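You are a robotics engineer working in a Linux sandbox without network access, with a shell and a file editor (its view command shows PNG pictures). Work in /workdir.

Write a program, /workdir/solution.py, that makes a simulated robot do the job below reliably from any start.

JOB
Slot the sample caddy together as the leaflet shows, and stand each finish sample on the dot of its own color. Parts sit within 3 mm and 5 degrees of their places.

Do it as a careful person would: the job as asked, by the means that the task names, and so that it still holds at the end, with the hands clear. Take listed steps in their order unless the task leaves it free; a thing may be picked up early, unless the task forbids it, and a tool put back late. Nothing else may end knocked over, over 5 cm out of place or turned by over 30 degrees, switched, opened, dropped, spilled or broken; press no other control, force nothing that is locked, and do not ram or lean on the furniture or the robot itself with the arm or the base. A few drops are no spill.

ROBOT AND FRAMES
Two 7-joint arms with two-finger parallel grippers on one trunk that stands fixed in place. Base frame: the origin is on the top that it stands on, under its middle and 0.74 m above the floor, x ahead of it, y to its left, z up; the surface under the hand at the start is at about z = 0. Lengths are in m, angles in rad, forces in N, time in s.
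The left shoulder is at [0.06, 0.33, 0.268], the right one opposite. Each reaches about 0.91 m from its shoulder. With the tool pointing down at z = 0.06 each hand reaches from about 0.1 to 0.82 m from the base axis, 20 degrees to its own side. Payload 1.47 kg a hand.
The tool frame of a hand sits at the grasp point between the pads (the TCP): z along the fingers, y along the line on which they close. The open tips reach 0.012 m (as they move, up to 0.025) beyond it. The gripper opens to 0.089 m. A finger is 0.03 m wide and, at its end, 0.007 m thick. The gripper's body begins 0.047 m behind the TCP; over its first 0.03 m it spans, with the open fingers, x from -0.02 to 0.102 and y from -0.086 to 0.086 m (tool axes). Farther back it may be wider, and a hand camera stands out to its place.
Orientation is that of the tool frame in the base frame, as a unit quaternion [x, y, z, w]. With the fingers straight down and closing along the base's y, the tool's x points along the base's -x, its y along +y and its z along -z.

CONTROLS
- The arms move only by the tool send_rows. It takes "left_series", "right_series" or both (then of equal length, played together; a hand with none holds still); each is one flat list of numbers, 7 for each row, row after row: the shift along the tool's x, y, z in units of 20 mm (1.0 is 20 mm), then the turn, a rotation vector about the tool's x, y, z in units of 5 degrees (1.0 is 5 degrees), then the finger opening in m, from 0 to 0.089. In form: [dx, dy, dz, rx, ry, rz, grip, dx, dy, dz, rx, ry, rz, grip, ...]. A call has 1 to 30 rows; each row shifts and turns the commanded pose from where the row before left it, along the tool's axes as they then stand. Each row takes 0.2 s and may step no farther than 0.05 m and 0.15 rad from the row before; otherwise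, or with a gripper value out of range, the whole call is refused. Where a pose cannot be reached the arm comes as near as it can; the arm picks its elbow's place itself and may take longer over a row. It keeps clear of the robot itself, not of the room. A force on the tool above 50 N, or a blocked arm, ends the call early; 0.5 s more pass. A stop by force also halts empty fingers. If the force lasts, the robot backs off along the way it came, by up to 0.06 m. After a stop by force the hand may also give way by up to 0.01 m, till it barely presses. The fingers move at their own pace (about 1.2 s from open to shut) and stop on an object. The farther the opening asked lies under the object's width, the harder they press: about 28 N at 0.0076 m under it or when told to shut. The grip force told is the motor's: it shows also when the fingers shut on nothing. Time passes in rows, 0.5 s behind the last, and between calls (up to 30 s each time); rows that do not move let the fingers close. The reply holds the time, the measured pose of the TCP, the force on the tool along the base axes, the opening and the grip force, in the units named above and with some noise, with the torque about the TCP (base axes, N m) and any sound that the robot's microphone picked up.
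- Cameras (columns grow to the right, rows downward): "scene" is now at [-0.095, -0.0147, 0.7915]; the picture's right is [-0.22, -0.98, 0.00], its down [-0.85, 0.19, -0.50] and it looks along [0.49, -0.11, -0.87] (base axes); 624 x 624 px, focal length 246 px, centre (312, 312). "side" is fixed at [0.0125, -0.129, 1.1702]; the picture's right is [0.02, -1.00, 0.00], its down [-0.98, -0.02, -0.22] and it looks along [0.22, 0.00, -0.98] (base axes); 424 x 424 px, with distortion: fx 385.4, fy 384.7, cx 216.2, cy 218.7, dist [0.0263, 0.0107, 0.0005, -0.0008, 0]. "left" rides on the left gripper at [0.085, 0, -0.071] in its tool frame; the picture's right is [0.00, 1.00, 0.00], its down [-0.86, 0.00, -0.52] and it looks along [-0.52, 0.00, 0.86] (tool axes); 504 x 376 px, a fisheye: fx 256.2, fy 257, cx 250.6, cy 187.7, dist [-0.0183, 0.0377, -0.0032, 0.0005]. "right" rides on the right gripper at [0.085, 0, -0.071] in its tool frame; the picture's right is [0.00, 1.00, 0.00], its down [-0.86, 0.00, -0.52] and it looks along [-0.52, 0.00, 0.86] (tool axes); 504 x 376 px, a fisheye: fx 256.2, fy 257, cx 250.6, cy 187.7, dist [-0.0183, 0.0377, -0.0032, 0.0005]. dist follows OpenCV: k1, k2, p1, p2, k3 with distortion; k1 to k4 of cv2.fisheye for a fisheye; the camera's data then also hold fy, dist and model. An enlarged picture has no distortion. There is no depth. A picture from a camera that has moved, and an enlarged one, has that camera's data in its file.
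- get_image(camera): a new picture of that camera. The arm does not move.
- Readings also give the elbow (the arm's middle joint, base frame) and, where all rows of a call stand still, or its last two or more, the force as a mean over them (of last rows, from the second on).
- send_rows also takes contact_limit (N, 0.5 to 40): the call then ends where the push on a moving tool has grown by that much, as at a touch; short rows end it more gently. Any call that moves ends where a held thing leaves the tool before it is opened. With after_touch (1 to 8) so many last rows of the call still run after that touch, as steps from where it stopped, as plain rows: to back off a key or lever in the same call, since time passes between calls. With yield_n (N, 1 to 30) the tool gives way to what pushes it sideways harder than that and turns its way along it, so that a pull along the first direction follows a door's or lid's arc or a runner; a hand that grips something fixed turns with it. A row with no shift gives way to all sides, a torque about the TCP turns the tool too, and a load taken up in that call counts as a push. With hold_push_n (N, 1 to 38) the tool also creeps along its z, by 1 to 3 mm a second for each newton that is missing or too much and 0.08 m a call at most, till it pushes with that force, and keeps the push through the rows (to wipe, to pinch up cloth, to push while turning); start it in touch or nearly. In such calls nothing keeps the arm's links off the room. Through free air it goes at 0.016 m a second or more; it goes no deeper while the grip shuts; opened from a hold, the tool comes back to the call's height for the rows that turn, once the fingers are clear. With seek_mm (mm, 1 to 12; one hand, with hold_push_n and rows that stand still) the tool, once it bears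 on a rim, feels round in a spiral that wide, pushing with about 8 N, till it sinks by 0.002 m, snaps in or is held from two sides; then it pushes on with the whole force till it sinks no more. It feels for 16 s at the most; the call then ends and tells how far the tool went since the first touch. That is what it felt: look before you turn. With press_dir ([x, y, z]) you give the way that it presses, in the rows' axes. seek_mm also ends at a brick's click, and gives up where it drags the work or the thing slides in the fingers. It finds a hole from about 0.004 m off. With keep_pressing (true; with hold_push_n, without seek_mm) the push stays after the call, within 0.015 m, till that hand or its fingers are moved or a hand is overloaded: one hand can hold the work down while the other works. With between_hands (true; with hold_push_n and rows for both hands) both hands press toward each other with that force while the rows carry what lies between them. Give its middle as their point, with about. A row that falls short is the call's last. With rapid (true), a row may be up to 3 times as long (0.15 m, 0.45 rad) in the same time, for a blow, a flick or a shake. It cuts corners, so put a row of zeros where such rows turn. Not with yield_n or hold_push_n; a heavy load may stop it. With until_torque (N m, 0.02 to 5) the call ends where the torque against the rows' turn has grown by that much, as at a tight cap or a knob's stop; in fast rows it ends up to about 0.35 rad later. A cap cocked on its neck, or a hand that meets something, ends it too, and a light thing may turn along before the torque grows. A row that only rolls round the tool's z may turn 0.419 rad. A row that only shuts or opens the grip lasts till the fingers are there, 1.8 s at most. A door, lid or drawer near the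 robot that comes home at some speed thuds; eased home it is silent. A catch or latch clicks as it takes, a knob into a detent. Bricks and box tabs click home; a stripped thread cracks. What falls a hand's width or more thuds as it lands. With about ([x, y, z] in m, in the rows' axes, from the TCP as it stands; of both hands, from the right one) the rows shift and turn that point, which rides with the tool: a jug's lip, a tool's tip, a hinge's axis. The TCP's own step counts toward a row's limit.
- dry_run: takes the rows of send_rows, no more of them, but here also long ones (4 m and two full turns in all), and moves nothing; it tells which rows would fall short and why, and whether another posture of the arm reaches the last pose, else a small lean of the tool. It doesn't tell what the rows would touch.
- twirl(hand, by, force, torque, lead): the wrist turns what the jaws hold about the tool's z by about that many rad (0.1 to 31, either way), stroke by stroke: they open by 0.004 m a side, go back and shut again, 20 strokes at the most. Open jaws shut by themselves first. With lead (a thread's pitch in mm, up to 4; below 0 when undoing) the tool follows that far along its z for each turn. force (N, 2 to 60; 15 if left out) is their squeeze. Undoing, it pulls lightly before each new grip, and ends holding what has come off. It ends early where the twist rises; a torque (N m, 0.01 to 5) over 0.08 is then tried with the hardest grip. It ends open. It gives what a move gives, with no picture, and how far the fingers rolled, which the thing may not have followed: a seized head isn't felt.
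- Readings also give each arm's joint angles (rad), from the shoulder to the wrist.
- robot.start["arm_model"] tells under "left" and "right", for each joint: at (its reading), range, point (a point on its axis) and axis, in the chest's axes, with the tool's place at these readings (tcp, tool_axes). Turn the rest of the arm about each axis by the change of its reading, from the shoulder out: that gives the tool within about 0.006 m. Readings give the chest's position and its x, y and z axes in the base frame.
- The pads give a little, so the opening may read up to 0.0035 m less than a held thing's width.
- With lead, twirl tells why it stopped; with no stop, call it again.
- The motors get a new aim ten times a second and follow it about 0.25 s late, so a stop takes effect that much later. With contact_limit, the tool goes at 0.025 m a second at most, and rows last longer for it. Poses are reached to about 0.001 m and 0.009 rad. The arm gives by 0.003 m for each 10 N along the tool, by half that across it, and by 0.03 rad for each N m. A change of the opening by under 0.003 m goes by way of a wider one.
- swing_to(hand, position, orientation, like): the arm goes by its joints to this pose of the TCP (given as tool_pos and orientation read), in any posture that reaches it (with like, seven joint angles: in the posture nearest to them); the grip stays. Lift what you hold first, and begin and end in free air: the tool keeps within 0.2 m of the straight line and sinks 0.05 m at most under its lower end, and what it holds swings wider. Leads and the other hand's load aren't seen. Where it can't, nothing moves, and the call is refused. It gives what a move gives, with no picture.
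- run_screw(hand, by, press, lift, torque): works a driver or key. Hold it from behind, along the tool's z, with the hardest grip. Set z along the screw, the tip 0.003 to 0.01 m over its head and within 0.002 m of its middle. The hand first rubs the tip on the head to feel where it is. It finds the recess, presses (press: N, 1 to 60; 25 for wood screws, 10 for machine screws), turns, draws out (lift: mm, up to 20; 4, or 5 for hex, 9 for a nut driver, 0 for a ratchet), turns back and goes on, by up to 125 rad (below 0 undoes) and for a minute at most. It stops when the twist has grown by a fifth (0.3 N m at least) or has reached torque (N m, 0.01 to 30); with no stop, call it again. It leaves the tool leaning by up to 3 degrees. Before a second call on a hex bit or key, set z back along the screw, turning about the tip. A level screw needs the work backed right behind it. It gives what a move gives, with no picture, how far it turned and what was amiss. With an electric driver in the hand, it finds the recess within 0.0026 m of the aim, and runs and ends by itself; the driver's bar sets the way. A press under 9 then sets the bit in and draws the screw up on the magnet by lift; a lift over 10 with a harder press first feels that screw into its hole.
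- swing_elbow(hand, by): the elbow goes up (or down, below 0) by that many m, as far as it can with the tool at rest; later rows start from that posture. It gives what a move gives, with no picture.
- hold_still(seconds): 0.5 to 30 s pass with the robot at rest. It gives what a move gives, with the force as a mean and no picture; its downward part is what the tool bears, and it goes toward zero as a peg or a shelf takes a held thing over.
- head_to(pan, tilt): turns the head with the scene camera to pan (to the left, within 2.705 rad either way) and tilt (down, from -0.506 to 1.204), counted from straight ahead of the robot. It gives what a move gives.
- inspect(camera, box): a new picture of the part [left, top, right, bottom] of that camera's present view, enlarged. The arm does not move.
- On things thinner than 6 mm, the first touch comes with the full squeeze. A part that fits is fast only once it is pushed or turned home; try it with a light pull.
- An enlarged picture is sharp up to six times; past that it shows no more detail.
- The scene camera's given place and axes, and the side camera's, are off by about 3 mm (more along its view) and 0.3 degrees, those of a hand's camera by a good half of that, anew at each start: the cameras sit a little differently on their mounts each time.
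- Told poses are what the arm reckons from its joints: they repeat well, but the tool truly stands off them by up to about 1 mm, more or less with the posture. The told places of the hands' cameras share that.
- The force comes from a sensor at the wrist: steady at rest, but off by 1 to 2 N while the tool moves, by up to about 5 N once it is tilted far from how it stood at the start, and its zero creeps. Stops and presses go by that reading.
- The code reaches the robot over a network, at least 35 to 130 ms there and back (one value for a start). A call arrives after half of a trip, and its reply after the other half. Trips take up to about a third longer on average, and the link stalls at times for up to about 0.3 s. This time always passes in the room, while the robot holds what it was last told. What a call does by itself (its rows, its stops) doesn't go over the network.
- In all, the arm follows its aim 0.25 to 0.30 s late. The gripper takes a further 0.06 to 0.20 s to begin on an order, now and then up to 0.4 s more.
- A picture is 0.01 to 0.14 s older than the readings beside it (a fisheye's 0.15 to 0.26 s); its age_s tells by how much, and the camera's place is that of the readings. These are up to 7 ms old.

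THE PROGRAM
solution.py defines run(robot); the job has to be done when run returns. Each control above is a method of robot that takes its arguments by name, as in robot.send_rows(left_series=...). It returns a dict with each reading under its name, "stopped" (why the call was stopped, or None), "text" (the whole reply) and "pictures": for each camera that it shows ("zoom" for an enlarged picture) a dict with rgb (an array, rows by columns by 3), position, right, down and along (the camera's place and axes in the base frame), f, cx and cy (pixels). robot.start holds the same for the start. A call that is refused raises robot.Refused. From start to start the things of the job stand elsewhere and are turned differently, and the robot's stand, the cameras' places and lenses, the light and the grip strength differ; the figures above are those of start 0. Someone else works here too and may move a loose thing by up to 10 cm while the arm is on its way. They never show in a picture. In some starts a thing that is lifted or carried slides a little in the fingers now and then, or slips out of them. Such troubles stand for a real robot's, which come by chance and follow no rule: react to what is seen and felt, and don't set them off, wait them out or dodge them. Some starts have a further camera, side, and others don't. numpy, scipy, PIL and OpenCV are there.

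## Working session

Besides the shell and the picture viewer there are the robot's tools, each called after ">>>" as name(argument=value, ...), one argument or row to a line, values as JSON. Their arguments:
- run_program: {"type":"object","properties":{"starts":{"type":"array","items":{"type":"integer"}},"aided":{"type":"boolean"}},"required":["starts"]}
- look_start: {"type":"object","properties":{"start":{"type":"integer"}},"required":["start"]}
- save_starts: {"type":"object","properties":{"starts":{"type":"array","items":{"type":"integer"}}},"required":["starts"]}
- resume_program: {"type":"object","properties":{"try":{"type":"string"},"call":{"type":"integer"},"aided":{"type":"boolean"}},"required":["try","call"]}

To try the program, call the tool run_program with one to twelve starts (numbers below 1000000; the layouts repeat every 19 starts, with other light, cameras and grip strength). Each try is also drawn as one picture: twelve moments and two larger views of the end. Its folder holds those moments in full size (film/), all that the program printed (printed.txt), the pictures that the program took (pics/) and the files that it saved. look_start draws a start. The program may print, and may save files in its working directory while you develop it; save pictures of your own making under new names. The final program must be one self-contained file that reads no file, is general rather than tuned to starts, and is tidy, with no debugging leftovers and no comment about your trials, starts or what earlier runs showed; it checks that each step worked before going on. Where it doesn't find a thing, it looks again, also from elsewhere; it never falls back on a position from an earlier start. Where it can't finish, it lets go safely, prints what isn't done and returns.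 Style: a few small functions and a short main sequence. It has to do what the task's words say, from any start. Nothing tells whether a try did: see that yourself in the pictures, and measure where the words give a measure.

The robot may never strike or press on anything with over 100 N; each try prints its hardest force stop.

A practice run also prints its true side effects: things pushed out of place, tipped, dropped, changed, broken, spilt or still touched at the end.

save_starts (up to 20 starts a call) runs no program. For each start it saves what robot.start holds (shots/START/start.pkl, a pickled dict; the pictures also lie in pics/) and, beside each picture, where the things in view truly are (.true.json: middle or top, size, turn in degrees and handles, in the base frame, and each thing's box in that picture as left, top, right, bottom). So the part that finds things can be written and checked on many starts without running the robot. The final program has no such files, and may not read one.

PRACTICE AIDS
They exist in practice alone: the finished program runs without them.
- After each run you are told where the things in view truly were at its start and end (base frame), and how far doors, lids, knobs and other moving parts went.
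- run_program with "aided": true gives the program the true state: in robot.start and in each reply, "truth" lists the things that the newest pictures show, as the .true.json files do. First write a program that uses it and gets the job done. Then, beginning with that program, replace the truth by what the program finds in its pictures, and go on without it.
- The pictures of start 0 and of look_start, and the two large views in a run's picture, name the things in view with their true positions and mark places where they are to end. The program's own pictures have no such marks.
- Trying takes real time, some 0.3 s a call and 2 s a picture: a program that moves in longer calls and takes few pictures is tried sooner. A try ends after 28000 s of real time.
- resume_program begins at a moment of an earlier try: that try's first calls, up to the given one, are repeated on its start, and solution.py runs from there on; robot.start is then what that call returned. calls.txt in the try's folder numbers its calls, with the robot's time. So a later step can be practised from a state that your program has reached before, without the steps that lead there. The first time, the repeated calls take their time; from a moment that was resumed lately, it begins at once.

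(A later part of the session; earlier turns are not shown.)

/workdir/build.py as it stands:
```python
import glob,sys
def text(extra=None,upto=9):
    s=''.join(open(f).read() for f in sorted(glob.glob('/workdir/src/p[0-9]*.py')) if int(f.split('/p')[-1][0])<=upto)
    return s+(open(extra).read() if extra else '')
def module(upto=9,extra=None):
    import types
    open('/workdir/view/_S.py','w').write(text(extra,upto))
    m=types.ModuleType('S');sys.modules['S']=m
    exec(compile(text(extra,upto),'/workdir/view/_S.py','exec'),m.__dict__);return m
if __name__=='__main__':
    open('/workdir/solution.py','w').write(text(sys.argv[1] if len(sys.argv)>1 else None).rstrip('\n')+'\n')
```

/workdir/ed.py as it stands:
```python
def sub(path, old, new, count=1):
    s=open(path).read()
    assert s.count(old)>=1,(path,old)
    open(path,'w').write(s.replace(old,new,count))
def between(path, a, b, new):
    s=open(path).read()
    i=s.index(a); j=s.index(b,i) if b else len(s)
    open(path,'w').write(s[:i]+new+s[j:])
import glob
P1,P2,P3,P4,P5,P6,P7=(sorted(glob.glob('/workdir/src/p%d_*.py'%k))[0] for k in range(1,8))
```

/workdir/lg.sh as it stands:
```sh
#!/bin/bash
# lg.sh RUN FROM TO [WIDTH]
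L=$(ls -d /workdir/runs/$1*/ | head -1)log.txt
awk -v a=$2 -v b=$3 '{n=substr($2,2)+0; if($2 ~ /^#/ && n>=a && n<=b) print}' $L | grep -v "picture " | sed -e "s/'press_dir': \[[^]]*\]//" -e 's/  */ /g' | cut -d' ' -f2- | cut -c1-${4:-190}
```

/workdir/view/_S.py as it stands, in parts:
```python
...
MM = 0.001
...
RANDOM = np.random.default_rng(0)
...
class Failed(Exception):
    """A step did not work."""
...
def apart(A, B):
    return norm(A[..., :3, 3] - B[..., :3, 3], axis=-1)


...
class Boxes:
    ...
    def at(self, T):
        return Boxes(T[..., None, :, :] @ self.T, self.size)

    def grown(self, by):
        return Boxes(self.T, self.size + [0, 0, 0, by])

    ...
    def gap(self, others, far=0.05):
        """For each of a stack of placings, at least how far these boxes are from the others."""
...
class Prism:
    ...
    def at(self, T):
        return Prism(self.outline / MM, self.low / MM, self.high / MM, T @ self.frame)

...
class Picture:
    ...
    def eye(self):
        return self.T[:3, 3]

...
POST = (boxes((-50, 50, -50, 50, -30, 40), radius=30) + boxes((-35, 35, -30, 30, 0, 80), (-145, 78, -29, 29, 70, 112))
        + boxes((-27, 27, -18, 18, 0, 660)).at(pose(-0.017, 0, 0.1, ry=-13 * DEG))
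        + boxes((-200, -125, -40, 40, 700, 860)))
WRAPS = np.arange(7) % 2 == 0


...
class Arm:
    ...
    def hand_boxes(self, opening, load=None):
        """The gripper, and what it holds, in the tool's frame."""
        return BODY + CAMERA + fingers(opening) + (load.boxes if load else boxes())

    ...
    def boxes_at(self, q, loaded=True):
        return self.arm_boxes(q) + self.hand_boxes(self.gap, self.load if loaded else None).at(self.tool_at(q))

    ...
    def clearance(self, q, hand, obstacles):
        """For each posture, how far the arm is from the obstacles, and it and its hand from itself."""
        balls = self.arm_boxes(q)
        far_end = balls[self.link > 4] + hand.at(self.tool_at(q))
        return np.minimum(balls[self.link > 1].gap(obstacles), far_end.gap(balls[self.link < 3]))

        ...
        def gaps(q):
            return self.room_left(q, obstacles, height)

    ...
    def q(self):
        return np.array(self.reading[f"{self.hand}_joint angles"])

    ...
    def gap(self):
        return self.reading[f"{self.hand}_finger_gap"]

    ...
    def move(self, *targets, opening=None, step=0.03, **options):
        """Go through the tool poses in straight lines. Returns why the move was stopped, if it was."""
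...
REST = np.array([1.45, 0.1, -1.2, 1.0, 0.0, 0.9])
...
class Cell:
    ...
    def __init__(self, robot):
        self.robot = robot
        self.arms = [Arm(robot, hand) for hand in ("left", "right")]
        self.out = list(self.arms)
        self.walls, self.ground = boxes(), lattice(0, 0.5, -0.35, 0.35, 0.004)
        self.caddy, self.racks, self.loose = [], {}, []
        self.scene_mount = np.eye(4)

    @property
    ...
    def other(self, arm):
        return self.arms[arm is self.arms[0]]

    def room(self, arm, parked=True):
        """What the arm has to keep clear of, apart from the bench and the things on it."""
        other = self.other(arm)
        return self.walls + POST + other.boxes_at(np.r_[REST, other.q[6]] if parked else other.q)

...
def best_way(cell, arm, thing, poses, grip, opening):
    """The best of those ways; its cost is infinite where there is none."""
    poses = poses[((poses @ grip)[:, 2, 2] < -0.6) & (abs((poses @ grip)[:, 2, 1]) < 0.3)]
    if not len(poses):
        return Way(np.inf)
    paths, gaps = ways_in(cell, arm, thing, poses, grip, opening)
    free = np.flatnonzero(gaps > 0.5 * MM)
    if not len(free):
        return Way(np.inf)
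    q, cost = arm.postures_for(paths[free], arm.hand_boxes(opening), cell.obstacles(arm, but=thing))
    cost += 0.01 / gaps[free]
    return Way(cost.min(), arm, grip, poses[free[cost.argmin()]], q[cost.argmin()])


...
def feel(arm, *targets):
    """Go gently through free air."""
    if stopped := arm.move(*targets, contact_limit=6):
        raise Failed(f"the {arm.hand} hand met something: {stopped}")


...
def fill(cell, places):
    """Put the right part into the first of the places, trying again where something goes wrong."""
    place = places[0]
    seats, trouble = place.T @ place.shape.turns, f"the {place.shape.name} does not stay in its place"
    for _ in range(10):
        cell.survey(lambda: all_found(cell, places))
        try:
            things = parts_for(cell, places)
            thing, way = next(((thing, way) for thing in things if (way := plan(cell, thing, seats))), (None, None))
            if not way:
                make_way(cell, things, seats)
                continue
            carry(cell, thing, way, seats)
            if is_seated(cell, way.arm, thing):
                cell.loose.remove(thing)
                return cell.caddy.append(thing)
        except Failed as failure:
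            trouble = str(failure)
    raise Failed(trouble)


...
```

```bash
cd /workdir && python3 - <<'EOF'
from ed import *
sub(P5,'''        return self.walls + POST + other.boxes_at(np.r_[REST, other.q[6]] if parked else other.q)''',
'''        return self.walls + (POST + other.boxes_at(np.r_[REST, other.q[6]] if parked else other.q)).grown(SELF_MARGIN)''')
sub(P3,'far_end.gap(balls[self.link < 3]))','far_end.gap(balls[self.link < 3].grown(SELF_MARGIN)))')
sub(P3,'WRAPS = np.arange(7) % 2 == 0','WRAPS = np.arange(7) % 2 == 0\nSELF_MARGIN = 13 * MM')
EOF
(python3 t_plan.py 0 2 4 6 8 10 12 14 16 18 & python3 t_plan.py 1 3 5 7 9 11 13 15 17; wait) | sort -n
```

```text
0:  dL0(7) dL0(5) dL0(6) dL0(6) sL0(8) sR2(15) pR0(5) cR0(10) cR0(9) cL0(12) cR0(12) sL0(8) sL0(7) sR0(8) sR0(8) sR0(8) 8s swings 44
1:  dL0(7) dL0(6) dL0(6) dL0(6) sR0(9) sR1(11) pR0(5) cL1(15) cR1(16) cL2(21) cR2(19) sR0(6) sR0(7) sR0(6) sL5(22) sR0(9) 8s swings 46
2:  dL0(7) dL0(6) dL0(6) dL0(6) sL0(7) sL1(11) pL0(5) cL0(10) cL0(10) cL12(34) cL0(10) sL0(6) sL0(7) sR0(8) sL0(9) sL0(8) 7s swings 40
3:  dL0(7) dL0(6) dL0(5) dL0(6) sL0(7) sL1(11) pL0(5) cL0(9) cL0(9) cL0(10) cL2(16) sL0(7) sL0(7) sL0(7) sL0(8) sR0(9) 7s swings 36
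4:  dL0(7) dL0(6) dL0(5) dL0(5) sL0(7) sL1(11) pL0(5) cL10(29) cR10(33) cL1(16) cL0(10) sL0(6) sR0(9) sL0(9) sL0(8) sL0(8) 16s swings 43
5:  dR0(7) dR0(5) dR0(5) dL0(7) sL0(7) sR1(12) pR0(5) cL8(29) cL2(16) cR1(17) cL1(15) sL0(7) sL0(8) sR0(8) sR0(13) sR0(8) 8s swings 43
6:  dL0(7) dL0(5) dL0(6) dL0(5) sL0(7) sL1(11) pL0(5) cL1(14) cR0(14) cR0(9) cL2(18) sL0(8) sL0(8) sL0(6) sL0(8) sL0(8) 8s swings 39
7:  dL0(7) dL0(6) dL0(6) dL0(5) sL0(7) sL1(11) pL0(5) cL2(16) cL0(9) cL0(9) RELAY [corner clip [0.06 0.07] no grip serves for the corner clip] sR2(12) sL0(9) sL0(7) sL0(8) sR0(9) 8s swings 38
8:  dL0(7) dL0(6) dL0(6) dL0(6) sL0(7) sL1(11) pL0(5) cL0(10) cL0(9) cL0(10) cL12(34) sL1(11) sL0(8) sL0(7) sL0(8) sL0(8) 7s swings 36
9:  dL0(7) dL0(6) dL0(5) dL0(5) sL0(7) sL1(11) pL0(5) cL0(9) cL1(14) cL0(9) cL0(9) sL0(7) sL0(8) sL0(7) sL0(8) sL0(8) 7s swings 36
10:  dR0(7) dR0(5) dR0(5) dL0(7) sL0(7) sR1(12) pR0(5) cL0(12) cR1(17) cL0(11) cL1(14) sL0(7) sL0(7) sR0(8) sR0(8) sR0(8) 9s swings 44
11:  dL0(7) dL0(5) dL0(5) dL0(6) sL0(7) sL1(11) pL0(5) cL0(9) cL0(9) cL1(15) cL10(32) sL0(7) sL0(7) sL0(6) sL0(9) sL0(7) 8s swings 37
12:  dR0(7) dR0(5) dR0(5) dL0(7) sL0(7) sR1(12) pR0(5) cL2(23) cR0(12) cR0(10) cL0(13) sR2(13) sL0(9) sR0(8) sL0(9) sL0(7) 9s swings 47
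13:  dL0(7) dL0(6) dL0(6) dL0(5) sL0(8) sR1(12) pR0(5) cL2(18) cL0(9) cL2(20) sR0(11) sR0(7) sL0(9) sR0(8) sR0(10) sR0(8) 8s swings 44
14:  dL0(7) dL0(6) dL0(6) dL0(6) sR0(9) sR1(11) pR0(5) cR0(10) cL0(11) cR1(19) sR0(7) sR0(8) sL0(9) sR0(8) sR0(10) sL0(9) 9s swings 46
15:  dR0(7) dR0(5) dR0(5) dL0(7) sL0(7) sR1(12) pR0(5) cL0(11) cL0(10) cL2(18) cR2(20) sR1(8) sL0(9) sR0(8) sL0(9) sR0(9) 8s swings 45
16:  dL0(7) dL0(5) dL0(6) dL0(5) sL0(7) sL1(11) pL0(5) cL0(10) cL0(9) cL0(10) cL0(10) sL0(6) sL0(7) sL0(7) sL0(8) sL0(8) 6s swings 35
17:  dR0(7) dL0(7) dL0(5) dL0(5) sL0(7) sL1(11) pL0(5) cL0(10) cL0(9) cL0(10) cL2(16) sL0(6) sL0(7) sR0(8) sL0(10) sR0(9) 8s swings 40
18:  dL0(7) dL0(6) dL0(5) dL0(6) sL0(7) sL1(11) pL0(5) cL0(10) cL1(16) cL0(11) RELAY sL0(5) cL2(17) sL0(7) sL0(7) sL0(7) sL0(8) sL0(8) 8s swings 37
```

```bash
cd /workdir && for r in runs/013_* runs/014_* runs/015_*; do echo $r $(ls -l --time-style=+%T $r/look_*.pkl | awk '{print $6}' | sed -n '1p;$p') $(tail -1 $r/calls.txt | cut -c1-60); done
```

```text
runs/013_start12 15:01:45 15:09:12 187 301.0 s get_image
runs/013_start5 15:01:45 15:01:45 1 3.0 s swing_to
runs/014_start12 15:18:22 15:31:16 228 370.2 s get_image
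runs/014_start3 15:18:19 15:32:28 252 417.1 s send_rows
runs/015_start22 15:47:56 16:10:48 501 787.2 s swing_to
runs/015_start31 15:47:56 16:07:31 399 644.3 s swing_to
```

```bash
cd /workdir && python3 - <<'EOF'
from ed import *
sub(P5,'''        return self.walls + (POST + other.boxes_at(np.r_[REST, other.q[6]] if parked else other.q)).grown(SELF_MARGIN)''',
'''        return self.walls + POST + other.boxes_at(np.r_[REST, other.q[6]] if parked else other.q)''')
sub(P3,'self.link < 3].grown(SELF_MARGIN)))','self.link < 3].grown(0.013)))')
sub(P3,'\nSELF_MARGIN = 13 * MM','')
sub(P6,'''    cost += 0.01 / gaps[free]
''','''    aloof = arm.hand_boxes(opening).at(paths[free, -1]).gap(cell.room(arm))
    cost += 0.01 / gaps[free] + np.interp(aloof, [0.008, 0.024], [32, 0]) + RANDOM.uniform(0, 4 * cell.setbacks, len(free))
''')
sub(P6,'"""The best of those ways; its cost is infinite where there is none."""','"""The best of those ways, chosen more freely after setbacks; its cost is infinite where there is none."""')
sub(P5,'        self.scene_mount = np.eye(4)\n','        self.scene_mount, self.setbacks = np.eye(4), 0\n')
sub(P7,'    for _ in range(10):\n        cell.survey','    for cell.setbacks in range(10):\n        cell.survey')
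sub(P6,'''    if stopped := arm.move(*targets, contact_limit=6):
        raise Failed(f"the {arm.hand} hand met something: {stopped}")''','''    if arm.move(*targets, contact_limit=6) or apart(arm.tool, targets[-1]) > 3 * MM:
        raise Failed(f"the {arm.hand} hand is held up on its way")''')
EOF
(python3 t_plan.py 4 7 18 & python3 t_plan.py 1 5 8; wait) | sort -n; python3 build.py log.py
```

```text
1:  dL0(7) dL0(6) dL0(6) dL0(6) sR0(9) sR1(11) pR0(5) cL1(15) cR1(16) cL2(18) cR2(19) sR0(6) sR0(7) sR0(6) sR0(19) sR0(8) 13s swings 41
4:  dL0(7) dL0(6) dL0(5) dL0(6) sL0(7) sL1(11) pL0(5) cL2(22) cL0(16) cL1(14) cL0(11) sL0(6) sR0(9) sL0(8) sL0(8) sL0(7) 12s swings 40
5:  dR0(7) dR0(5) dR0(6) dL0(7) sL0(7) sR1(12) pR0(5) cR2(22) cL2(17) cR1(17) cL1(15) sL0(7) sL0(8) sR0(8) sR0(9) sR0(7) 14s swings 43
7:  dL0(7) dL0(6) dL0(5) dL0(5) sL0(7) sL1(11) pL0(5) cL2(16) cL0(9) cL0(9) cL12(53) sR1(10) sL0(9) sL0(7) sL0(7) sR0(9) 12s swings 41
8:  dL0(7) dL0(6) dL0(6) dL0(6) sL0(7) sL1(11) pL0(5) cL0(9) cL0(9) cL0(10) cL12(34) sL1(11) sL0(8) sL0(7) sL0(8) sL0(8) 9s swings 37
18:  dL0(7) dL0(6) dL0(6) dL0(6) sL0(7) sL1(11) pL0(5) cL0(9) cL1(14) cL0(49) cL0(9) sL0(8) sL0(7) sL0(7) sL0(7) sL0(8) 11s swings 36
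```

>>> run_program(
  starts=[45,51,52,56,57,58],
)

```text
start 45: the program ran to its end; ended at 1085 s after 609 calls; force stops 0; side effects: none; picture: runs/018_start45/film.png
truly, at the start (base frame, m): short divider middle [0.372, 0.298, 0.036], turned -6.0 degrees; short divider middle [0.376, 0.337, 0.036], turned -6.0 degrees; short divider middle [0.38, 0.377, 0.036], turned -6.0 degrees; short divider middle [0.384, 0.417, 0.036], turned -6.0 degrees; long side middle [0.333, -0.075, 0.031], turned -6.0 degrees; long side middle [0.328, -0.12, 0.031], turned -6.0 degrees; handle panel middle [0.323, -0.165, 0.069], turned -6.0 degrees; corner clip middle [0.142, 0.035, 0.011], turned 22.0 degrees; corner clip middle [0.304, -0.315, 0.011], turned 70.0 degrees; corner clip middle [0.271, -0.241, 0.011], turned -91.0 degrees; corner clip middle [0.056, 0.074, 0.011], turned 101.0 degrees; white finish sample middle [0.073, -0.077, 0.04], turned 126.0 degrees; yellow finish sample middle [0.506, 0.486, 0.04], turned -4.0 degrees; red finish sample middle [0.406, -0.275, 0.04], turned -37.0 degrees; grey finish sample middle [0.059, 0.202, 0.04], turned 22.0 degrees; brown finish sample middle [0.547, 0.293, 0.04], turned -140.0 degrees
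truly, at the end (base frame, m): short divider middle [0.338, 0.021, 0.04], turned -6.0 degrees; short divider middle [0.344, 0.085, 0.04], turned -6.0 degrees; short divider middle [0.351, 0.148, 0.04], turned -6.0 degrees; short divider middle [0.357, 0.212, 0.04], turned -6.0 degrees; long side middle [0.402, 0.111, 0.045], turned 84.0 degrees; long side middle [0.293, 0.122, 0.045], turned -96.0 degrees; handle panel middle [0.347, 0.116, 0.083], turned 84.0 degrees; corner clip middle [0.412, 0.207, 0.069], turned -6.0 degrees; corner clip middle [0.392, 0.016, 0.069], turned 84.0 degrees; corner clip middle [0.303, 0.217, 0.069], turned -96.0 degrees; corner clip middle [0.283, 0.027, 0.069], turned 84.0 degrees; white finish sample middle [0.073, -0.077, 0.04], turned 126.0 degrees; yellow finish sample middle [0.506, 0.486, 0.04], turned -4.0 degrees; red finish sample middle [0.406, -0.275, 0.04], turned -37.0 degrees; grey finish sample middle [0.382, 0.177, 0.06], turned 76.0 degrees; brown finish sample middle [0.374, 0.114, 0.06], turned 140.0 degrees
Stopped: not all parts are found. Not placed: finish sample, finish sample, finish sample, finish sample.
calls
[609]
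cpu
170
36 #231 take FAILED the fingers did not close on the corner clip
38 #235 take FAILED the corner clip is not where it was
60 #429 take FAILED the fingers did not close on the finish sample
62 #441 take FAILED the fingers did not close on the finish sample
64 #452 take FAILED the fingers did not close on the finish sample
66 #463 take FAILED the fingers did not close on the finish sample
68 #473 take FAILED the finish sample is not where it was
169 #608 survey FAILED not all parts are found

start 51: the program ran to its end; ended at 503 s after 292 calls; force stops 0; side effects: none; picture: runs/018_start51/film.png
truly, at the start (base frame, m): short divider middle [0.372, 0.098, 0.036], turned -6.0 degrees; short divider middle [0.376, 0.137, 0.036], turned -6.0 degrees; short divider middle [0.38, 0.177, 0.036], turned -6.0 degrees; short divider middle [0.384, 0.217, 0.036], turned -6.0 degrees; long side middle [0.333, -0.275, 0.031], turned -6.0 degrees; long side middle [0.328, -0.32, 0.031], turned -6.0 degrees; handle panel middle [0.323, -0.365, 0.069], turned -6.0 degrees; corner clip middle [0.151, -0.248, 0.011], turned -86.0 degrees; corner clip middle [0.167, -0.067, 0.011], turned -168.0 degrees; corner clip middle [0.179, -0.335, 0.011], turned -139.0 degrees; white finish sample middle [0.321, -0.555, 0.04], turned 157.0 degrees; yellow finish sample middle [0.252, 0.312, 0.04], turned -21.0 degrees; red finish sample middle [0.294, -0.449, 0.04], turned 74.0 degrees; grey finish sample middle [0.217, 0.207, 0.04], turned -98.0 degrees; brown finish sample middle [0.202, 0.055, 0.04], turned 155.0 degrees; black finish sample middle [0.517, 0.282, 0.04], turned -37.0 degrees
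truly, at the end (base frame, m): short divider middle [0.342, -0.182, 0.04], turned -6.0 degrees; short divider middle [0.349, -0.118, 0.04], turned -6.0 degrees; short divider middle [0.355, -0.054, 0.04], turned -6.0 degrees; short divider middle [0.362, 0.009, 0.04], turned -6.0 degrees; long side middle [0.406, -0.092, 0.045], turned 84.0 degrees; long side middle [0.297, -0.08, 0.045], turned 84.0 degrees; handle panel middle [0.352, -0.086, 0.083], turned 84.0 degrees; corner clip middle [0.307, 0.015, 0.069], turned -96.0 degrees; corner clip middle [0.416, 0.004, 0.069], turned 174.0 degrees; corner clip middle [0.397, -0.187, 0.069], turned 174.0 degrees; white finish sample middle [0.321, -0.555, 0.04], turned 157.0 degrees; yellow finish sample middle [0.252, 0.312, 0.04], turned -21.0 degrees; red finish sample middle [0.294, -0.449, 0.04], turned 74.0 degrees; grey finish sample middle [0.217, 0.207, 0.04], turned -98.0 degrees; brown finish sample middle [0.202, 0.055, 0.04], turned 155.0 degrees; black finish sample middle [0.517, 0.282, 0.04], turned -37.0 degrees
Stopped: no grip serves for the corner clip. Not placed: corner clip, finish sample, finish sample, finish sample, finish sample, finish sample, finish sample.
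calls
[292]
cpu
103
64 #291 make_way FAILED no grip serves for the corner clip
73 #291 make_way FAILED no grip serves for the corner clip
91 #291 make_way FAILED no grip serves for the corner clip
103 #291 make_way FAILED no grip serves for the corner clip
77 #291 make_way FAILED no grip serves for the corner clip
87 #291 make_way FAILED no grip serves for the corner clip
82 #291 make_way FAILED no grip serves for the corner clip
98 #291 make_way FAILED no grip serves for the corner clip
69 #291 make_way FAILED no grip serves for the corner clip
58 #291 make_way FAILED no grip serves for the corner clip

start 52: the program ran to its end; ended at 781 s after 474 calls; force stops 0; side effects: none; picture: runs/018_start52/film.png
truly, at the start (base frame, m): short divider middle [0.322, 0.048, 0.036], turned -6.0 degrees; short divider middle [0.326, 0.087, 0.036], turned -6.0 degrees; short divider middle [0.33, 0.127, 0.036], turned -6.0 degrees; short divider middle [0.334, 0.167, 0.036], turned -6.0 degrees; long side middle [0.283, -0.325, 0.031], turned -6.0 degrees; long side middle [0.278, -0.37, 0.031], turned -6.0 degrees; handle panel middle [0.273, -0.415, 0.069], turned -6.0 degrees; corner clip middle [0.231, -0.521, 0.011], turned 122.0 degrees; corner clip middle [0.043, -0.152, 0.011], turned -146.0 degrees; corner clip middle [-0.046, -0.45, 0.011], turned -1.0 degrees; white finish sample middle [0.183, -0.643, 0.04], turned 30.0 degrees; yellow finish sample middle [0.209, 0.188, 0.04], turned -44.0 degrees; red finish sample middle [0.112, -0.097, 0.04], turned 145.0 degrees; grey finish sample middle [0.283, 0.283, 0.04], turned -112.0 degrees; brown finish sample middle [0.454, -0.102, 0.04], turned -13.0 degrees; black finish sample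 middle [0.46, 0.262, 0.04], turned 112.0 degrees
truly, at the end (base frame, m): short divider middle [0.293, -0.232, 0.04], turned -6.0 degrees; short divider middle [0.3, -0.168, 0.04], turned -6.0 degrees; short divider middle [0.306, -0.105, 0.04], turned -6.0 degrees; short divider middle [0.313, -0.041, 0.04], turned -6.0 degrees; long side middle [0.358, -0.142, 0.045], turned 84.0 degrees; long side middle [0.249, -0.131, 0.045], turned 84.0 degrees; handle panel middle [0.303, -0.137, 0.083], turned 84.0 degrees; corner clip middle [0.348, -0.237, 0.069], turned -6.0 degrees; corner clip middle [0.258, -0.036, 0.069], turned 174.0 degrees; corner clip middle [0.367, -0.046, 0.069], turned -96.0 degrees; corner clip middle [0.239, -0.226, 0.069], turned 84.0 degrees; white finish sample middle [0.282, -0.071, 0.06], turned 150.0 degrees; yellow finish sample middle [0.276, -0.134, 0.06], turned -54.0 degrees; red finish sample middle [0.27, -0.197, 0.06], turned -153.0 degrees; grey finish sample middle [0.338, -0.076, 0.06], turned 119.0 degrees; brown finish sample middle [0.331, -0.14, 0.06], turned -56.0 degrees
calls
[474]
cpu
78

start 56: the program ran to its end; ended at 739 s after 471 calls; force stops 0; side effects: none; picture: runs/018_start56/film.png
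truly, at the start (base frame, m): short divider middle [0.372, 0.298, 0.036], turned -6.0 degrees; short divider middle [0.376, 0.337, 0.036], turned -6.0 degrees; short divider middle [0.38, 0.377, 0.036], turned -6.0 degrees; short divider middle [0.384, 0.417, 0.036], turned -6.0 degrees; long side middle [0.333, -0.075, 0.031], turned -6.0 degrees; long side middle [0.328, -0.12, 0.031], turned -6.0 degrees; handle panel middle [0.323, -0.165, 0.069], turned -6.0 degrees; corner clip middle [0.127, -0.151, 0.011], turned 100.0 degrees; corner clip middle [0.115, -0.22, 0.011], turned -165.0 degrees; corner clip middle [0.13, 0.033, 0.011], turned 94.0 degrees; corner clip middle [0.12, -0.1, 0.011], turned 26.0 degrees; white finish sample middle [0.446, -0.224, 0.04], turned 80.0 degrees; yellow finish sample middle [0.528, 0.407, 0.04], turned 97.0 degrees; red finish sample middle [0.186, 0.057, 0.04], turned 163.0 degrees; grey finish sample middle [0.249, 0.428, 0.04], turned 15.0 degrees; brown finish sample middle [0.497, 0.269, 0.04], turned -107.0 degrees
truly, at the end (base frame, m): short divider middle [0.363, 0.209, 0.04], turned -6.0 degrees; short divider middle [0.357, 0.146, 0.04], turned -6.0 degrees; short divider middle [0.35, 0.082, 0.04], turned -6.0 degrees; short divider middle [0.343, 0.018, 0.04], turned -6.0 degrees; long side middle [0.408, 0.108, 0.045], turned 84.0 degrees; long side middle [0.299, 0.119, 0.045], turned -96.0 degrees; handle panel middle [0.353, 0.114, 0.083], turned 84.0 degrees; corner clip middle [0.398, 0.012, 0.069], turned 174.0 degrees; corner clip middle [0.308, 0.215, 0.069], turned 174.0 degrees; corner clip middle [0.289, 0.024, 0.069], turned 84.0 degrees; corner clip middle [0.418, 0.203, 0.069], turned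 84.0 degrees; white finish sample middle [0.332, 0.181, 0.06], turned 99.0 degrees; yellow finish sample middle [0.327, 0.118, 0.06], turned 96.0 degrees; red finish sample middle [0.319, 0.053, 0.06], turned -177.0 degrees; grey finish sample middle [0.388, 0.175, 0.06], turned 162.0 degrees; brown finish sample middle [0.38, 0.112, 0.06], turned -177.0 degrees
calls
[471]
cpu
82

start 57: the program ran to its end; ended at 499 s after 270 calls; force stops 0; side effects: none; picture: runs/018_start57/film.png
truly, at the start (base frame, m): short divider middle [0.372, 0.048, 0.036], turned -6.0 degrees; short divider middle [0.376, 0.087, 0.036], turned -6.0 degrees; short divider middle [0.38, 0.127, 0.036], turned -6.0 degrees; short divider middle [0.384, 0.167, 0.036], turned -6.0 degrees; long side middle [0.333, -0.325, 0.031], turned -6.0 degrees; long side middle [0.328, -0.37, 0.031], turned -6.0 degrees; handle panel middle [0.323, -0.415, 0.069], turned -6.0 degrees; corner clip middle [0.179, -0.103, 0.011], turned 117.0 degrees; corner clip middle [0.222, -0.62, 0.011], turned -20.0 degrees; corner clip middle [0.175, -0.18, 0.011], turned 96.0 degrees; corner clip middle [0.367, -0.478, 0.011], turned -131.0 degrees; white finish sample middle [0.503, -0.585, 0.04], turned -4.0 degrees; yellow finish sample middle [0.16, 0.026, 0.04], turned -25.0 degrees; red finish sample middle [0.498, -0.391, 0.04], turned 50.0 degrees; grey finish sample middle [0.315, 0.342, 0.04], turned 100.0 degrees; brown finish sample middle [0.507, -0.041, 0.04], turned -85.0 degrees
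truly, at the end (base frame, m): short divider middle [0.343, -0.232, 0.04], turned -6.0 degrees; short divider middle [0.35, -0.169, 0.04], turned -6.0 degrees; short divider middle [0.357, -0.104, 0.04], turned -6.0 degrees; short divider middle [0.363, -0.041, 0.04], turned -6.0 degrees; long side middle [0.337, -0.325, 0.031], turned -6.0 degrees; long side middle [0.328, -0.37, 0.031], turned -6.0 degrees; handle panel middle [0.323, -0.415, 0.069], turned -6.0 degrees; corner clip middle [0.179, -0.103, 0.011], turned 117.0 degrees; corner clip middle [0.222, -0.62, 0.011], turned -20.0 degrees; corner clip middle [0.175, -0.18, 0.011], turned 96.0 degrees; corner clip middle [0.367, -0.478, 0.011], turned -131.0 degrees; white finish sample middle [0.503, -0.585, 0.04], turned -4.0 degrees; yellow finish sample middle [0.16, 0.026, 0.04], turned -25.0 degrees; red finish sample middle [0.498, -0.391, 0.04], turned 50.0 degrees; grey finish sample middle [0.315, 0.342, 0.04], turned 100.0 degrees; brown finish sample middle [0.507, -0.041, 0.04], turned -85.0 degrees
Stopped: not all parts are found. Not placed: long side, long side, handle panel, corner clip, corner clip, corner clip, corner clip, finish sample, finish sample, finish sample, finish sample, finish sample, finish sample.
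calls
[270]
cpu
169
169 #268 survey FAILED not all parts are found

start 58: the program ran to its end; ended at 837 s after 502 calls; force stops 0; side effects: none; picture: runs/018_start58/film.png
truly, at the start (base frame, m): short divider middle [0.372, -0.002, 0.036], turned -6.0 degrees; short divider middle [0.376, 0.037, 0.036], turned -6.0 degrees; short divider middle [0.38, 0.077, 0.036], turned -6.0 degrees; short divider middle [0.384, 0.117, 0.036], turned -6.0 degrees; long side middle [0.333, -0.375, 0.031], turned -6.0 degrees; long side middle [0.328, -0.42, 0.031], turned -6.0 degrees; handle panel middle [0.323, -0.465, 0.069], turned -6.0 degrees; corner clip middle [0.15, -0.205, 0.011], turned -72.0 degrees; corner clip middle [0.12, -0.506, 0.011], turned -1.0 degrees; corner clip middle [0.051, -0.222, 0.011], turned -9.0 degrees; corner clip middle [0.155, -0.431, 0.011], turned 42.0 degrees; white finish sample middle [0.463, -0.536, 0.04], turned 110.0 degrees; yellow finish sample middle [0.12, 0.003, 0.04], turned -12.0 degrees; red finish sample middle [0.501, -0.288, 0.04], turned -163.0 degrees; grey finish sample middle [0.247, -0.004, 0.04], turned 89.0 degrees; brown finish sample middle [0.494, -0.145, 0.04], turned 92.0 degrees
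truly, at the end (base frame, m): short divider middle [0.343, -0.282, 0.04], turned -6.0 degrees; short divider middle [0.349, -0.219, 0.04], turned -6.0 degrees; short divider middle [0.355, -0.155, 0.04], turned -6.0 degrees; short divider middle [0.362, -0.091, 0.04], turned -6.0 degrees; long side middle [0.407, -0.192, 0.045], turned 84.0 degrees; long side middle [0.297, -0.182, 0.045], turned 84.0 degrees; handle panel middle [0.352, -0.187, 0.083], turned 84.0 degrees; corner clip middle [0.397, -0.288, 0.069], turned -6.0 degrees; corner clip middle [0.307, -0.086, 0.069], turned 84.0 degrees; corner clip middle [0.287, -0.277, 0.069], turned 84.0 degrees; corner clip middle [0.417, -0.096, 0.069], turned 84.0 degrees; white finish sample middle [0.332, -0.121, 0.06], turned 161.0 degrees; yellow finish sample middle [0.325, -0.183, 0.06], turned -24.0 degrees; red finish sample middle [0.32, -0.247, 0.06], turned -90.0 degrees; grey finish sample middle [0.385, -0.125, 0.06], turned 110.0 degrees; brown finish sample middle [0.38, -0.19, 0.06], turned 49.0 degrees
calls
[502]
cpu
90
61 #317 put FAILED the corner clip is not seen well in the fingers
61 #317 line_up FAILED the corner clip is not seen well in the fingers
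```

```bash
cd /workdir; for r in runs/018_*; do echo $r $(ls -l --time-style=+%T $r/look_*.pkl | awk '{print $6}' | sed -n '1p;$p') $(tail -1 $r/calls.txt | cut -c1-60); done
```

```text
runs/018_start45 17:46:13 18:22:18 609 1085.3 s swing_to
runs/018_start51 17:46:15 18:04:07 292 502.8 s swing_to
runs/018_start52 17:46:15 18:13:25 474 780.5 s swing_to
runs/018_start56 17:46:15 18:12:26 471 738.9 s swing_to
runs/018_start57 17:46:58 18:05:19 270 498.8 s swing_to
runs/018_start58 17:46:53 18:17:25 502 837.0 s swing_to
```

```bash
cd /workdir && ./lg.sh 018_start57 134 165 250 | grep -v search | head -40; echo; ./lg.sh 018_start45 219 240 260| grep -v search; echo; ./lg.sh 018_start45 418 441 330 | grep -v search
```

```text
#134 refine track short divider [363.14 -41.72 180.62 -0.04 -0.22 -6.09] share 0.91 shown 0.45 close 0.78 moved [ 0.44 -0.21 0.31 -0.02 -0.01 -0.11]
#134 refine measure_held short divider [362.9 -41.73 180.34 -0.1 -0.16 -6.06] share 0.93 shown 0.78 close 0.73 moved [ 0.21 -0.24 0.03 -0.08 0.04 -0.09]
#134 refine track caddy [ 352.51 -136.65 20.3 -0.01 0.05 -6.03] share 0.96 shown 0.94 close 0.82 moved [ 0.02 0.29 0.3 -0.01 0.05 -0.06]
#134 line_up tool off home [ 0.05 0.02 -160.22 0.06 -0.2 0.02] lag [-0.09 0.31 -0.47 -0.01 -0.19 -0.01]
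#135 send_rows right 242.3 [362.7 -40.3 81.6] F [-0.1, 0.0, -0.3] gap 0.0059 27.4 {'contact_limit': 6} 
#138 refine track short divider [363.02 -40.55 36.98 0.01 -0.26 -5.86] share 0.79 shown 0.44 close 0.70 moved [ 0.42 0.06 0.39 0.04 -0.06 0.12]
#138 locate short divider [355.37 -39.73 26.03 0.87 16.66 -5.78] share 0.72 shown 0.46 close 0.56 moved [ -7.3 0.09 -10.54 0.01 16.87 0.16]
#138 refine measure_held short divider [362.8 -40.62 36.63 -0.1 -0.16 -5.86] share 0.75 shown 0.91 close 0.62 moved [ 0.21 -0.03 0.04 -0.08 0.03 0.12]
#138 refine track caddy [ 352.54 -136.75 20.39 -0.19 0.18 -6.09] share 0.93 shown 0.71 close 0.73 moved [ 0.04 -0.09 0.39 -0.2 0.17 -0.06]
#138 line_up tool off home [ 0.33 0.93 -16.66 -0.13 -0.33 -0.25] lag [ 0.02 0.81 -0.42 0.06 -0.2 0.02]
#139 send_rows right 245.9 [362.9 -40.3 73.4] F [-0.8, -0.7, 0.9] gap 0.0059 27.3 {'contact_limit': 8} stopped in row 2 (right hand): touch 
#140 send_rows right 247.3 [362.9 -40.4 65.5] F [-0.7, -0.9, 1.1] gap 0.0059 27.5 {'contact_limit': 12} stopped in row 1 (right hand): touch 
#140 lower True off [-0.06 0.79 0.36]
#141 send_rows right 249.6 [362.8 -41.3 65.3] F [0.0, 0.0, 0.0] gap 0.0127 0.1 
#142 send_rows right 251.2 [363.7 -41.5 194.3] F [-0.4, -0.2, -0.2] gap 0.0127 0.0 
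#142 put done
#145 refine track caddy [ 352.8 -136.51 20.06 -0.04 0.08 -6.07] share 0.90 shown 0.94 close 0.78 moved [ 0.23 0.26 0.06 -0.04 0.08 0.02]
#145 refine track short divider [363.19 -40.78 19.94 0.2 0.11 -5.85] share 0.98 shown 0.65 close 0.83 moved [ 0.22 0.3 -0.04 0.24 0.03 0.22]
#145 is_seated True
#145 ===== 4 long side
#145 plan long side at [ 333.37 -324.73 6. -5.95] arm right grip [-64. 0. 47. 0. 0. 0.] q [-0.05 -0.44 0.04 2.5 0.02 1.09 0.08] cost 8 None
#146 swing_to right 256.4 [ 396.9 -331.2 217.3] F [0.1, 0.0, 0.0] gap 0.0127 0.0 
#147 send_rows right 257.7 [ 407.3 -231.7 217. ] F [0.2, -0.4, 0.1] gap 0.0239 0.1 
#149 refine track long side [ 332.52 -326.18 6.02 -0.13 0.03 174.09] share 0.94 shown 0.70 close 0.87 moved [0.7 1.54 0.02 0.01 0.09 0.05]
#150 send_rows right 260.6 [ 396.4 -331.4 216.5] F [-0.1, -0.1, 0.2] gap 0.0239 0.1 
#151 send_rows right 265.9 [ 395.9 -332.8 98.4] F [0.3, 0.1, 0.6] gap 0.0239 0.0 {'contact_limit': 6} 
#153 refine track long side [ 332.51 -326.23 6.1 -0.11 0.19 174.06] share 0.85 shown 0.84 close 0.78 moved [ 0. 0.05 0.08 0.11 -0.01 -0.03]
#153 locate long side [ 332.51 -326.23 6.1 -0.11 0.19 174.06] share 0.85 shown 0.84 close 0.78 moved [ 0. 0.05 0.08 0.11 -0.01 -0.03]
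#154 send_rows right 269.7 [ 396.1 -332.8 53.7] F [0.3, -0.1, 0.2] gap 0.0239 0.1 {'contact_limit': 6} 
#155 send_rows right 271.1 [ 395.9 -332.7 53.3] F [0.0, -0.1, -0.1] gap 0.0059 27.6 
#156 send_rows right 273.0 [ 396. -333. 204.6] F [-0.1, 0.4, 0.8] gap 0.0 22.5 stopped in row 6 (right hand): the held thing left the tool; the commanded pose is now the measured one 
#157 swing_to right 276.6 [407.9 180. 258.6] F [0.4, -0.3, 0.0] gap 0.0 22.9 
#160 swing_to right 281.4 [ 563.1 -544.3 282.3] F [-0.1, 0.1, 0.2] gap 0.0 22.0 
#161 swing_to right 283.1 [ 561.5 -546.1 282.3] F [0.2, -0.5, 0.2] gap 0.0 23.0 
#164 swing_to right 287.4 [ 64.7 -630.4 253.2] F [0.3, -0.4, 0.3] gap 0.0 22.2 

#219 refine track caddy [347.51 116.5 20.52 -0.04 0.29 -6.02] share 0.89 shown 0.82 close 0.82 moved [-0.11 0.04 0.52 -0.06 0.29 0.05]
#219 refine track handle panel [347.35 116.22 21.98 -0.2 0.09 -96.03] share 0.90 shown 0.84 close 0.81 moved [ 0.29 -0.13 1.46 0.11 -0.02 -0.01]
#219 is_seated True
#219 ===== 7 corner clip
#219 plan corner clip at [56.4 73.81 -0. 8.26] arm left grip [24.68 0. 31.68 0. 45. 0. ] q [ 0.46 -0.06 0.05 2.27 0.45 1.61 -2.63] cost 55 [ 0.04 -0.29 -0.54]
#220 swing_to left 360.3 [321.5 107.9 220.9] F [0.1, -0.4, 0.0] gap 0.0129 0.0 
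#221 swing_to left 364.9 [249.6 101.8 202. ] F [-0.1, 0.0, -0.4] gap 0.0129 0.0 
#222 send_rows left 366.3 [249.4 101.7 201.9] F [0.1, -0.2, -0.3] gap 0.0447 0.0 
#224 refine track corner clip [54.83 73.25 -0.01 -0.01 -0.02 10.66] share 0.95 shown 0.99 close 0.91 moved [-1.64 -0.33 -0.01 -0.01 -0.02 2.4 ]
#225 send_rows left 375.8 [123.3 84.3 76.2] F [0.0, -0.2, 0.2] gap 0.0447 0.0 {'contact_limit': 6} 
#227 refine track corner clip [54.71 73.25 -0.15 -0.01 -0.11 10.61] share 0.96 shown 1.00 close 0.86 moved [-0.12 0.02 -0.14 -0.01 -0.09 -0.06]
#228 send_rows left 380.2 [78.6 77.7 31.4] F [-0.2, -0.4, 0.0] gap 0.0447 0.2 {'contact_limit': 6} 
#229 send_rows left 381.8 [78.8 77.8 31.4] F [0.1, -0.2, 0.0] gap 0.0 13.8 
#230 send_rows left 383.4 [78.8 77.8 31.3] F [-0.1, -0.4, -0.2] gap 0.0453 0.1 
#231 send_rows left 385.6 [243.6 101.6 197.6] F [-0.1, -0.2, -0.1] gap 0.0453 0.1 
#231 take FAILED the fingers did not close on the corner clip
#231 plan corner clip at [54.71 73.25 -0.15 10.61] arm left grip [24.68 0. 31.68 0. 45. 0. ] q [ 0.51 -0.1 -0.02 2.31 0.45 1.59 -2.62] cost 62 [ 0.04 -0.29 -0.54]
#232 swing_to left 387.1 [246.1 109.3 202.1] F [0.0, -0.1, 0.1] gap 0.0453 0.0 
#233 send_rows left 387.9 [246. 108.5 201.5] F [-0.2, -0.2, -0.1] gap 0.0453 0.2 
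#235 refine track corner clip [53.38 73.28 -0.15 -0.01 -0.11 9.44] share 0.00 shown 0.99 close 0.01 moved [-1.3 0.27 0.01 -0. -0. -1.17]
#235 locate corner clip [50.43 63. -0.19 -0.01 -0.11 13.71] share 0.18 shown 0.95 close 0.11 moved [-6.09 -9.29 -0.03 0. 0. 3.11]
#235 take FAILED the corner clip is not where it was
#235 plan corner clip at [142.65 35.42 -0. 19.49] arm right grip [ -6.47 0. 38.15 0. -15. 0. ] q [ 1.14 -0.05 0. 2.14 0.2 1.24 0.72] cost 22 [ 0.06 -0.25 -0.47]
#236 swing_to left 392.1 [541.5 94.4 392.7] F [-0.5, -0.1, -0.3] gap 0.0453 0.0 
#237 swing_to left 393.5 [541.2 94.1 392.5] F [-0.3, 0.0, -0.1] gap 0.0453 0.0 
#238 swing_to left 395.5 [606.1 139.2 781.1] F [-0.2, -0.4, 0.6] gap 0.0453 0.1 
#239 swing_to right 398.7 [191.7 52.8 207.8] F [-0.5, 0.5, 0.1] gap 0.0888 0.1 
#240 send_rows right 400.3 [191.8 52.8 207.7] F [-0.2, 0.3, -0.2] gap 0.0447 0.0 

#418 swing_to left 675.4 [605.6 139.9 780.9] F [-0.4, -0.5, 0.0] gap 0.0516 0.0 
#419 swing_to right 678.8 [367. 52. 257.4] F [-0.7, 0.3, 0.4] gap 0.0519 0.2 
#420 send_rows right 680.0 [367.1 52. 257.2] F [-0.4, 0.4, 0.3] gap 0.0648 0.1 
#422 refine track finish sample [368.17 52.95 21.97 0.03 0.17 -97.78] share 0.68 shown 0.89 close 0.57 moved [-0.39 1.14 0.04 -0. 0.01 -1.78]
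#422 locate finish sample [365.61 51.02 21.89 -0.12 0.23 -84.99] share 0.67 shown 0.72 close 0.59 moved [ 1.79 -1.2 -0.04 -0.15 -0.06 11.01]
#423 send_rows right 686.4 [368.1 52.8 154. ] F [-0.5, 0.3, 0.1] gap 0.0648 0.1 {'contact_limit': 6} 
#425 refine track finish sample [368.32 53.87 21.83 0. 0.22 -98.24] share 0.82 shown 0.86 close 0.70 moved [-0.93 0.03 -0.14 -0.04 0.01 -0.46]
#425 locate finish sample [368.3 54.04 21.83 0. 0.23 -97.7 ] share 0.81 shown 0.83 close 0.70 moved [-1.1 -0.02 -0.14 -0.05 0.02 0.08]
#426 send_rows right 690.3 [367.6 53.4 109. ] F [-0.5, 0.4, 0.4] gap 0.0648 0.0 {'contact_limit': 6} 
#427 send_rows right 696.0 [365. 54.4 109.6] F [-6.0, 0.4, 3.6] gap 0.0507 22.6 
#428 send_rows right 697.6 [364.7 54.4 109.5] F [-0.4, 0.5, 0.3] gap 0.0648 0.0 
#429 send_rows right 698.8 [367.5 53. 189.9] F [-0.4, 0.5, 0.3] gap 0.0648 0.0 
#429 take FAILED the fingers did not close on the finish sample
#429 plan finish sample at [368.32 53.87 21.83 -98.24] arm left grip [-0. 0. 87. 0. 0. 0.] q [ 0.86 -0.2 -0.12 2.17 -0.03 1.18 -0.96] cost 21 [-0.46 -0.61 -0.71]
#430 swing_to right 702.5 [ 606.1 -140.2 781. ] F [-0.7, 0.4, 0.8] gap 0.0648 0.1 
#431 swing_to left 706.2 [369.4 53.2 257.1] F [-0.4, -0.1, -0.2] gap 0.0516 0.1 
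#432 send_rows left 707.4 [369.5 53.2 257.1] F [-0.7, -0.1, -0.6] gap 0.0648 0.0 
#434 refine track finish sample [366.55 52.28 21.79 0.26 -0.01 82.08] share 0.87 shown 0.97 close 0.79 moved [-1.83 1.52 -0.05 0.03 -0.04 0.32]
#434 locate finish sample [366.52 52.26 21.78 0.24 -0.02 81.99] share 0.90 shown 0.92 close 0.80 moved [-1.85 1.56 -0.05 0.01 -0.03 0.23]
#435 send_rows left 713.9 [367.2 52.1 154.2] F [-0.5, -0.4, -0.3] gap 0.0648 0.1 {'contact_limit': 6} 
#437 refine track finish sample [366.43 52.31 21.78 0.2 -0.02 84.44] share 0.94 shown 0.91 close 0.83 moved [ 0.01 0.13 -0. -0.04 0.03 2.35]
#438 send_rows left 717.5 [366.9 52.5 108.5] F [-0.5, -0.3, -0.3] gap 0.0648 0.2 {'contact_limit': 6} 
#439 send_rows left 723.2 [365.2 52. 109.2] F [-4.6, 0.9, 2.1] gap 0.0504 23.3 
#440 send_rows left 724.8 [365. 52.1 109.1] F [-0.4, 0.0, -0.5] gap 0.0645 0.1 
#441 send_rows left 726.0 [366.3 52.6 191. ] F [-0.7, -0.1, -0.6] gap 0.0645 0.1 
#441 take FAILED the fingers did not close on the finish sample
#441 plan finish sample at [366.43 52.31 21.78 84.44] arm left grip [-0. 0. 87. 0. 0. 0.] q [ 0.84 -0.2 -0.1 2.17 -0.02 1.18 -0.91] cost 18 [-0.46 -0.61 -0.71]
```

```bash
cd /workdir && grep -E "^(corner|finish)" runs/018_start51/log.txt; ./lg.sh 018_start58 308 325 | grep -v search
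```

```text
finish sample [518.52 284.94   0.07] [-0.57 -0.71 -0.82]
finish sample [252.05 315.47  -0.02] [ 0.46  0.1  -0.58]
finish sample [201.48  56.52   0.26] [ 0.01 -0.36 -0.64]
corner clip [166.78 -65.24   5.53] [ 0.19 -0.09 -0.32]
finish sample [217.46 209.12  -0.04] [-0.03 -0.18 -0.32]
corner clip [  58.95 -431.04   30.96] [-0.15 -0.41 -0.58]
corner clip [ 178.97 -333.18   45.17] [-0.07 -0.38 -0.64]
finish sample [ 294.39 -448.83    0.01] [ 0.12 -0.65 -0.9 ]
finish sample [ 320.84 -555.01    0.  ] [0.44 0.26 0.07]
corner clip [ 151.25 -247.96    2.25] [-0.27 -0.56 -0.76]
#308 send_rows left 530.8 [ 55.4 -178.3 80.3] F [0.5, -0.1, -0.1] gap 0.0451 0.0 {'contact_limit': 6} 
#310 refine track corner clip [ 51.01 -222.65 0.05 0.01 0. 80.96] share 0.98 shown 1.00 close 0.87 moved [ 0.09 0.02 0.1 0. 0. -0.05]
#311 send_rows left 535.0 [ 54.6 -203.7 35.1] F [0.7, -0.2, 0.2] gap 0.0451 0.0 {'contact_limit': 6} 
#312 send_rows left 536.4 [ 54.3 -204.1 35.2] F [0.7, -0.3, 0.2] gap 0.0227 24.8 
#313 send_rows left 538.4 [ 58.4 -105.4 204.9] F [0.8, -0.2, -0.3] gap 0.0227 25.0 
#314 swing_to left 540.8 [259.6 -95.2 205.1] F [0.5, -0.1, 0.0] gap 0.0227 25.0 
#317 refine track corner clip [ 244.84 -109.12 171.06 -0.11 -0.17 45.21] share 0.47 shown 0.62 close 0.44 moved [-0. 0.09 1.01 -0.34 -0. 0.03]
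#317 locate corner clip [ 244.82 -109.1 171.69 0.09 -0.09 44.93] share 0.49 shown 0.64 close 0.51 moved [-0. 0.13 1.64 -0.13 -0. -0.26]
#317 line_up FAILED the corner clip is not seen well in the fingers
#317 put FAILED the corner clip is not seen well in the fingers
#318 swing_to left 543.8 [ 255.9 -126.8 205.9] F [0.6, -0.3, -0.1] gap 0.0227 25.4 
#319 swing_to left 544.8 [ 255.9 -126.5 205.9] F [0.7, -0.4, 0.0] gap 0.0227 25.1 
#322 refine track corner clip [ 242.04 -140.03 171.58 0.04 -0.14 45.08] share 0.40 shown 0.66 close 0.42 moved [ 0. 0.05 0.91 -0.19 -0. -0.1 ]
#322 locate corner clip [ 242.02 -140.01 171.88 0.1 -0.11 45.35] share 0.59 shown 0.66 close 0.54 moved [ 0. 0.08 1.22 -0.12 -0. 0.17]
#322 refine measure_held corner clip [ 242.02 -139.88 170.67 0.18 -0.08 45.13] share 0.56 shown 0.80 close 0.59 moved [ 0.09 0.17 0. -0.04 -0. -0.05]
#322 line_up tool off home [ -0.22 -0.07 -197.13 0.02 -0.09 -0.22] lag [-0.15 -0.27 -0.95 0.01 -0.09 -0.27]
#323 send_rows left 553.9 [ 193.8 -189.3 53.6] F [0.8, -0.5, 0.0] gap 0.0227 25.1 {'contact_limit': 6} 
```

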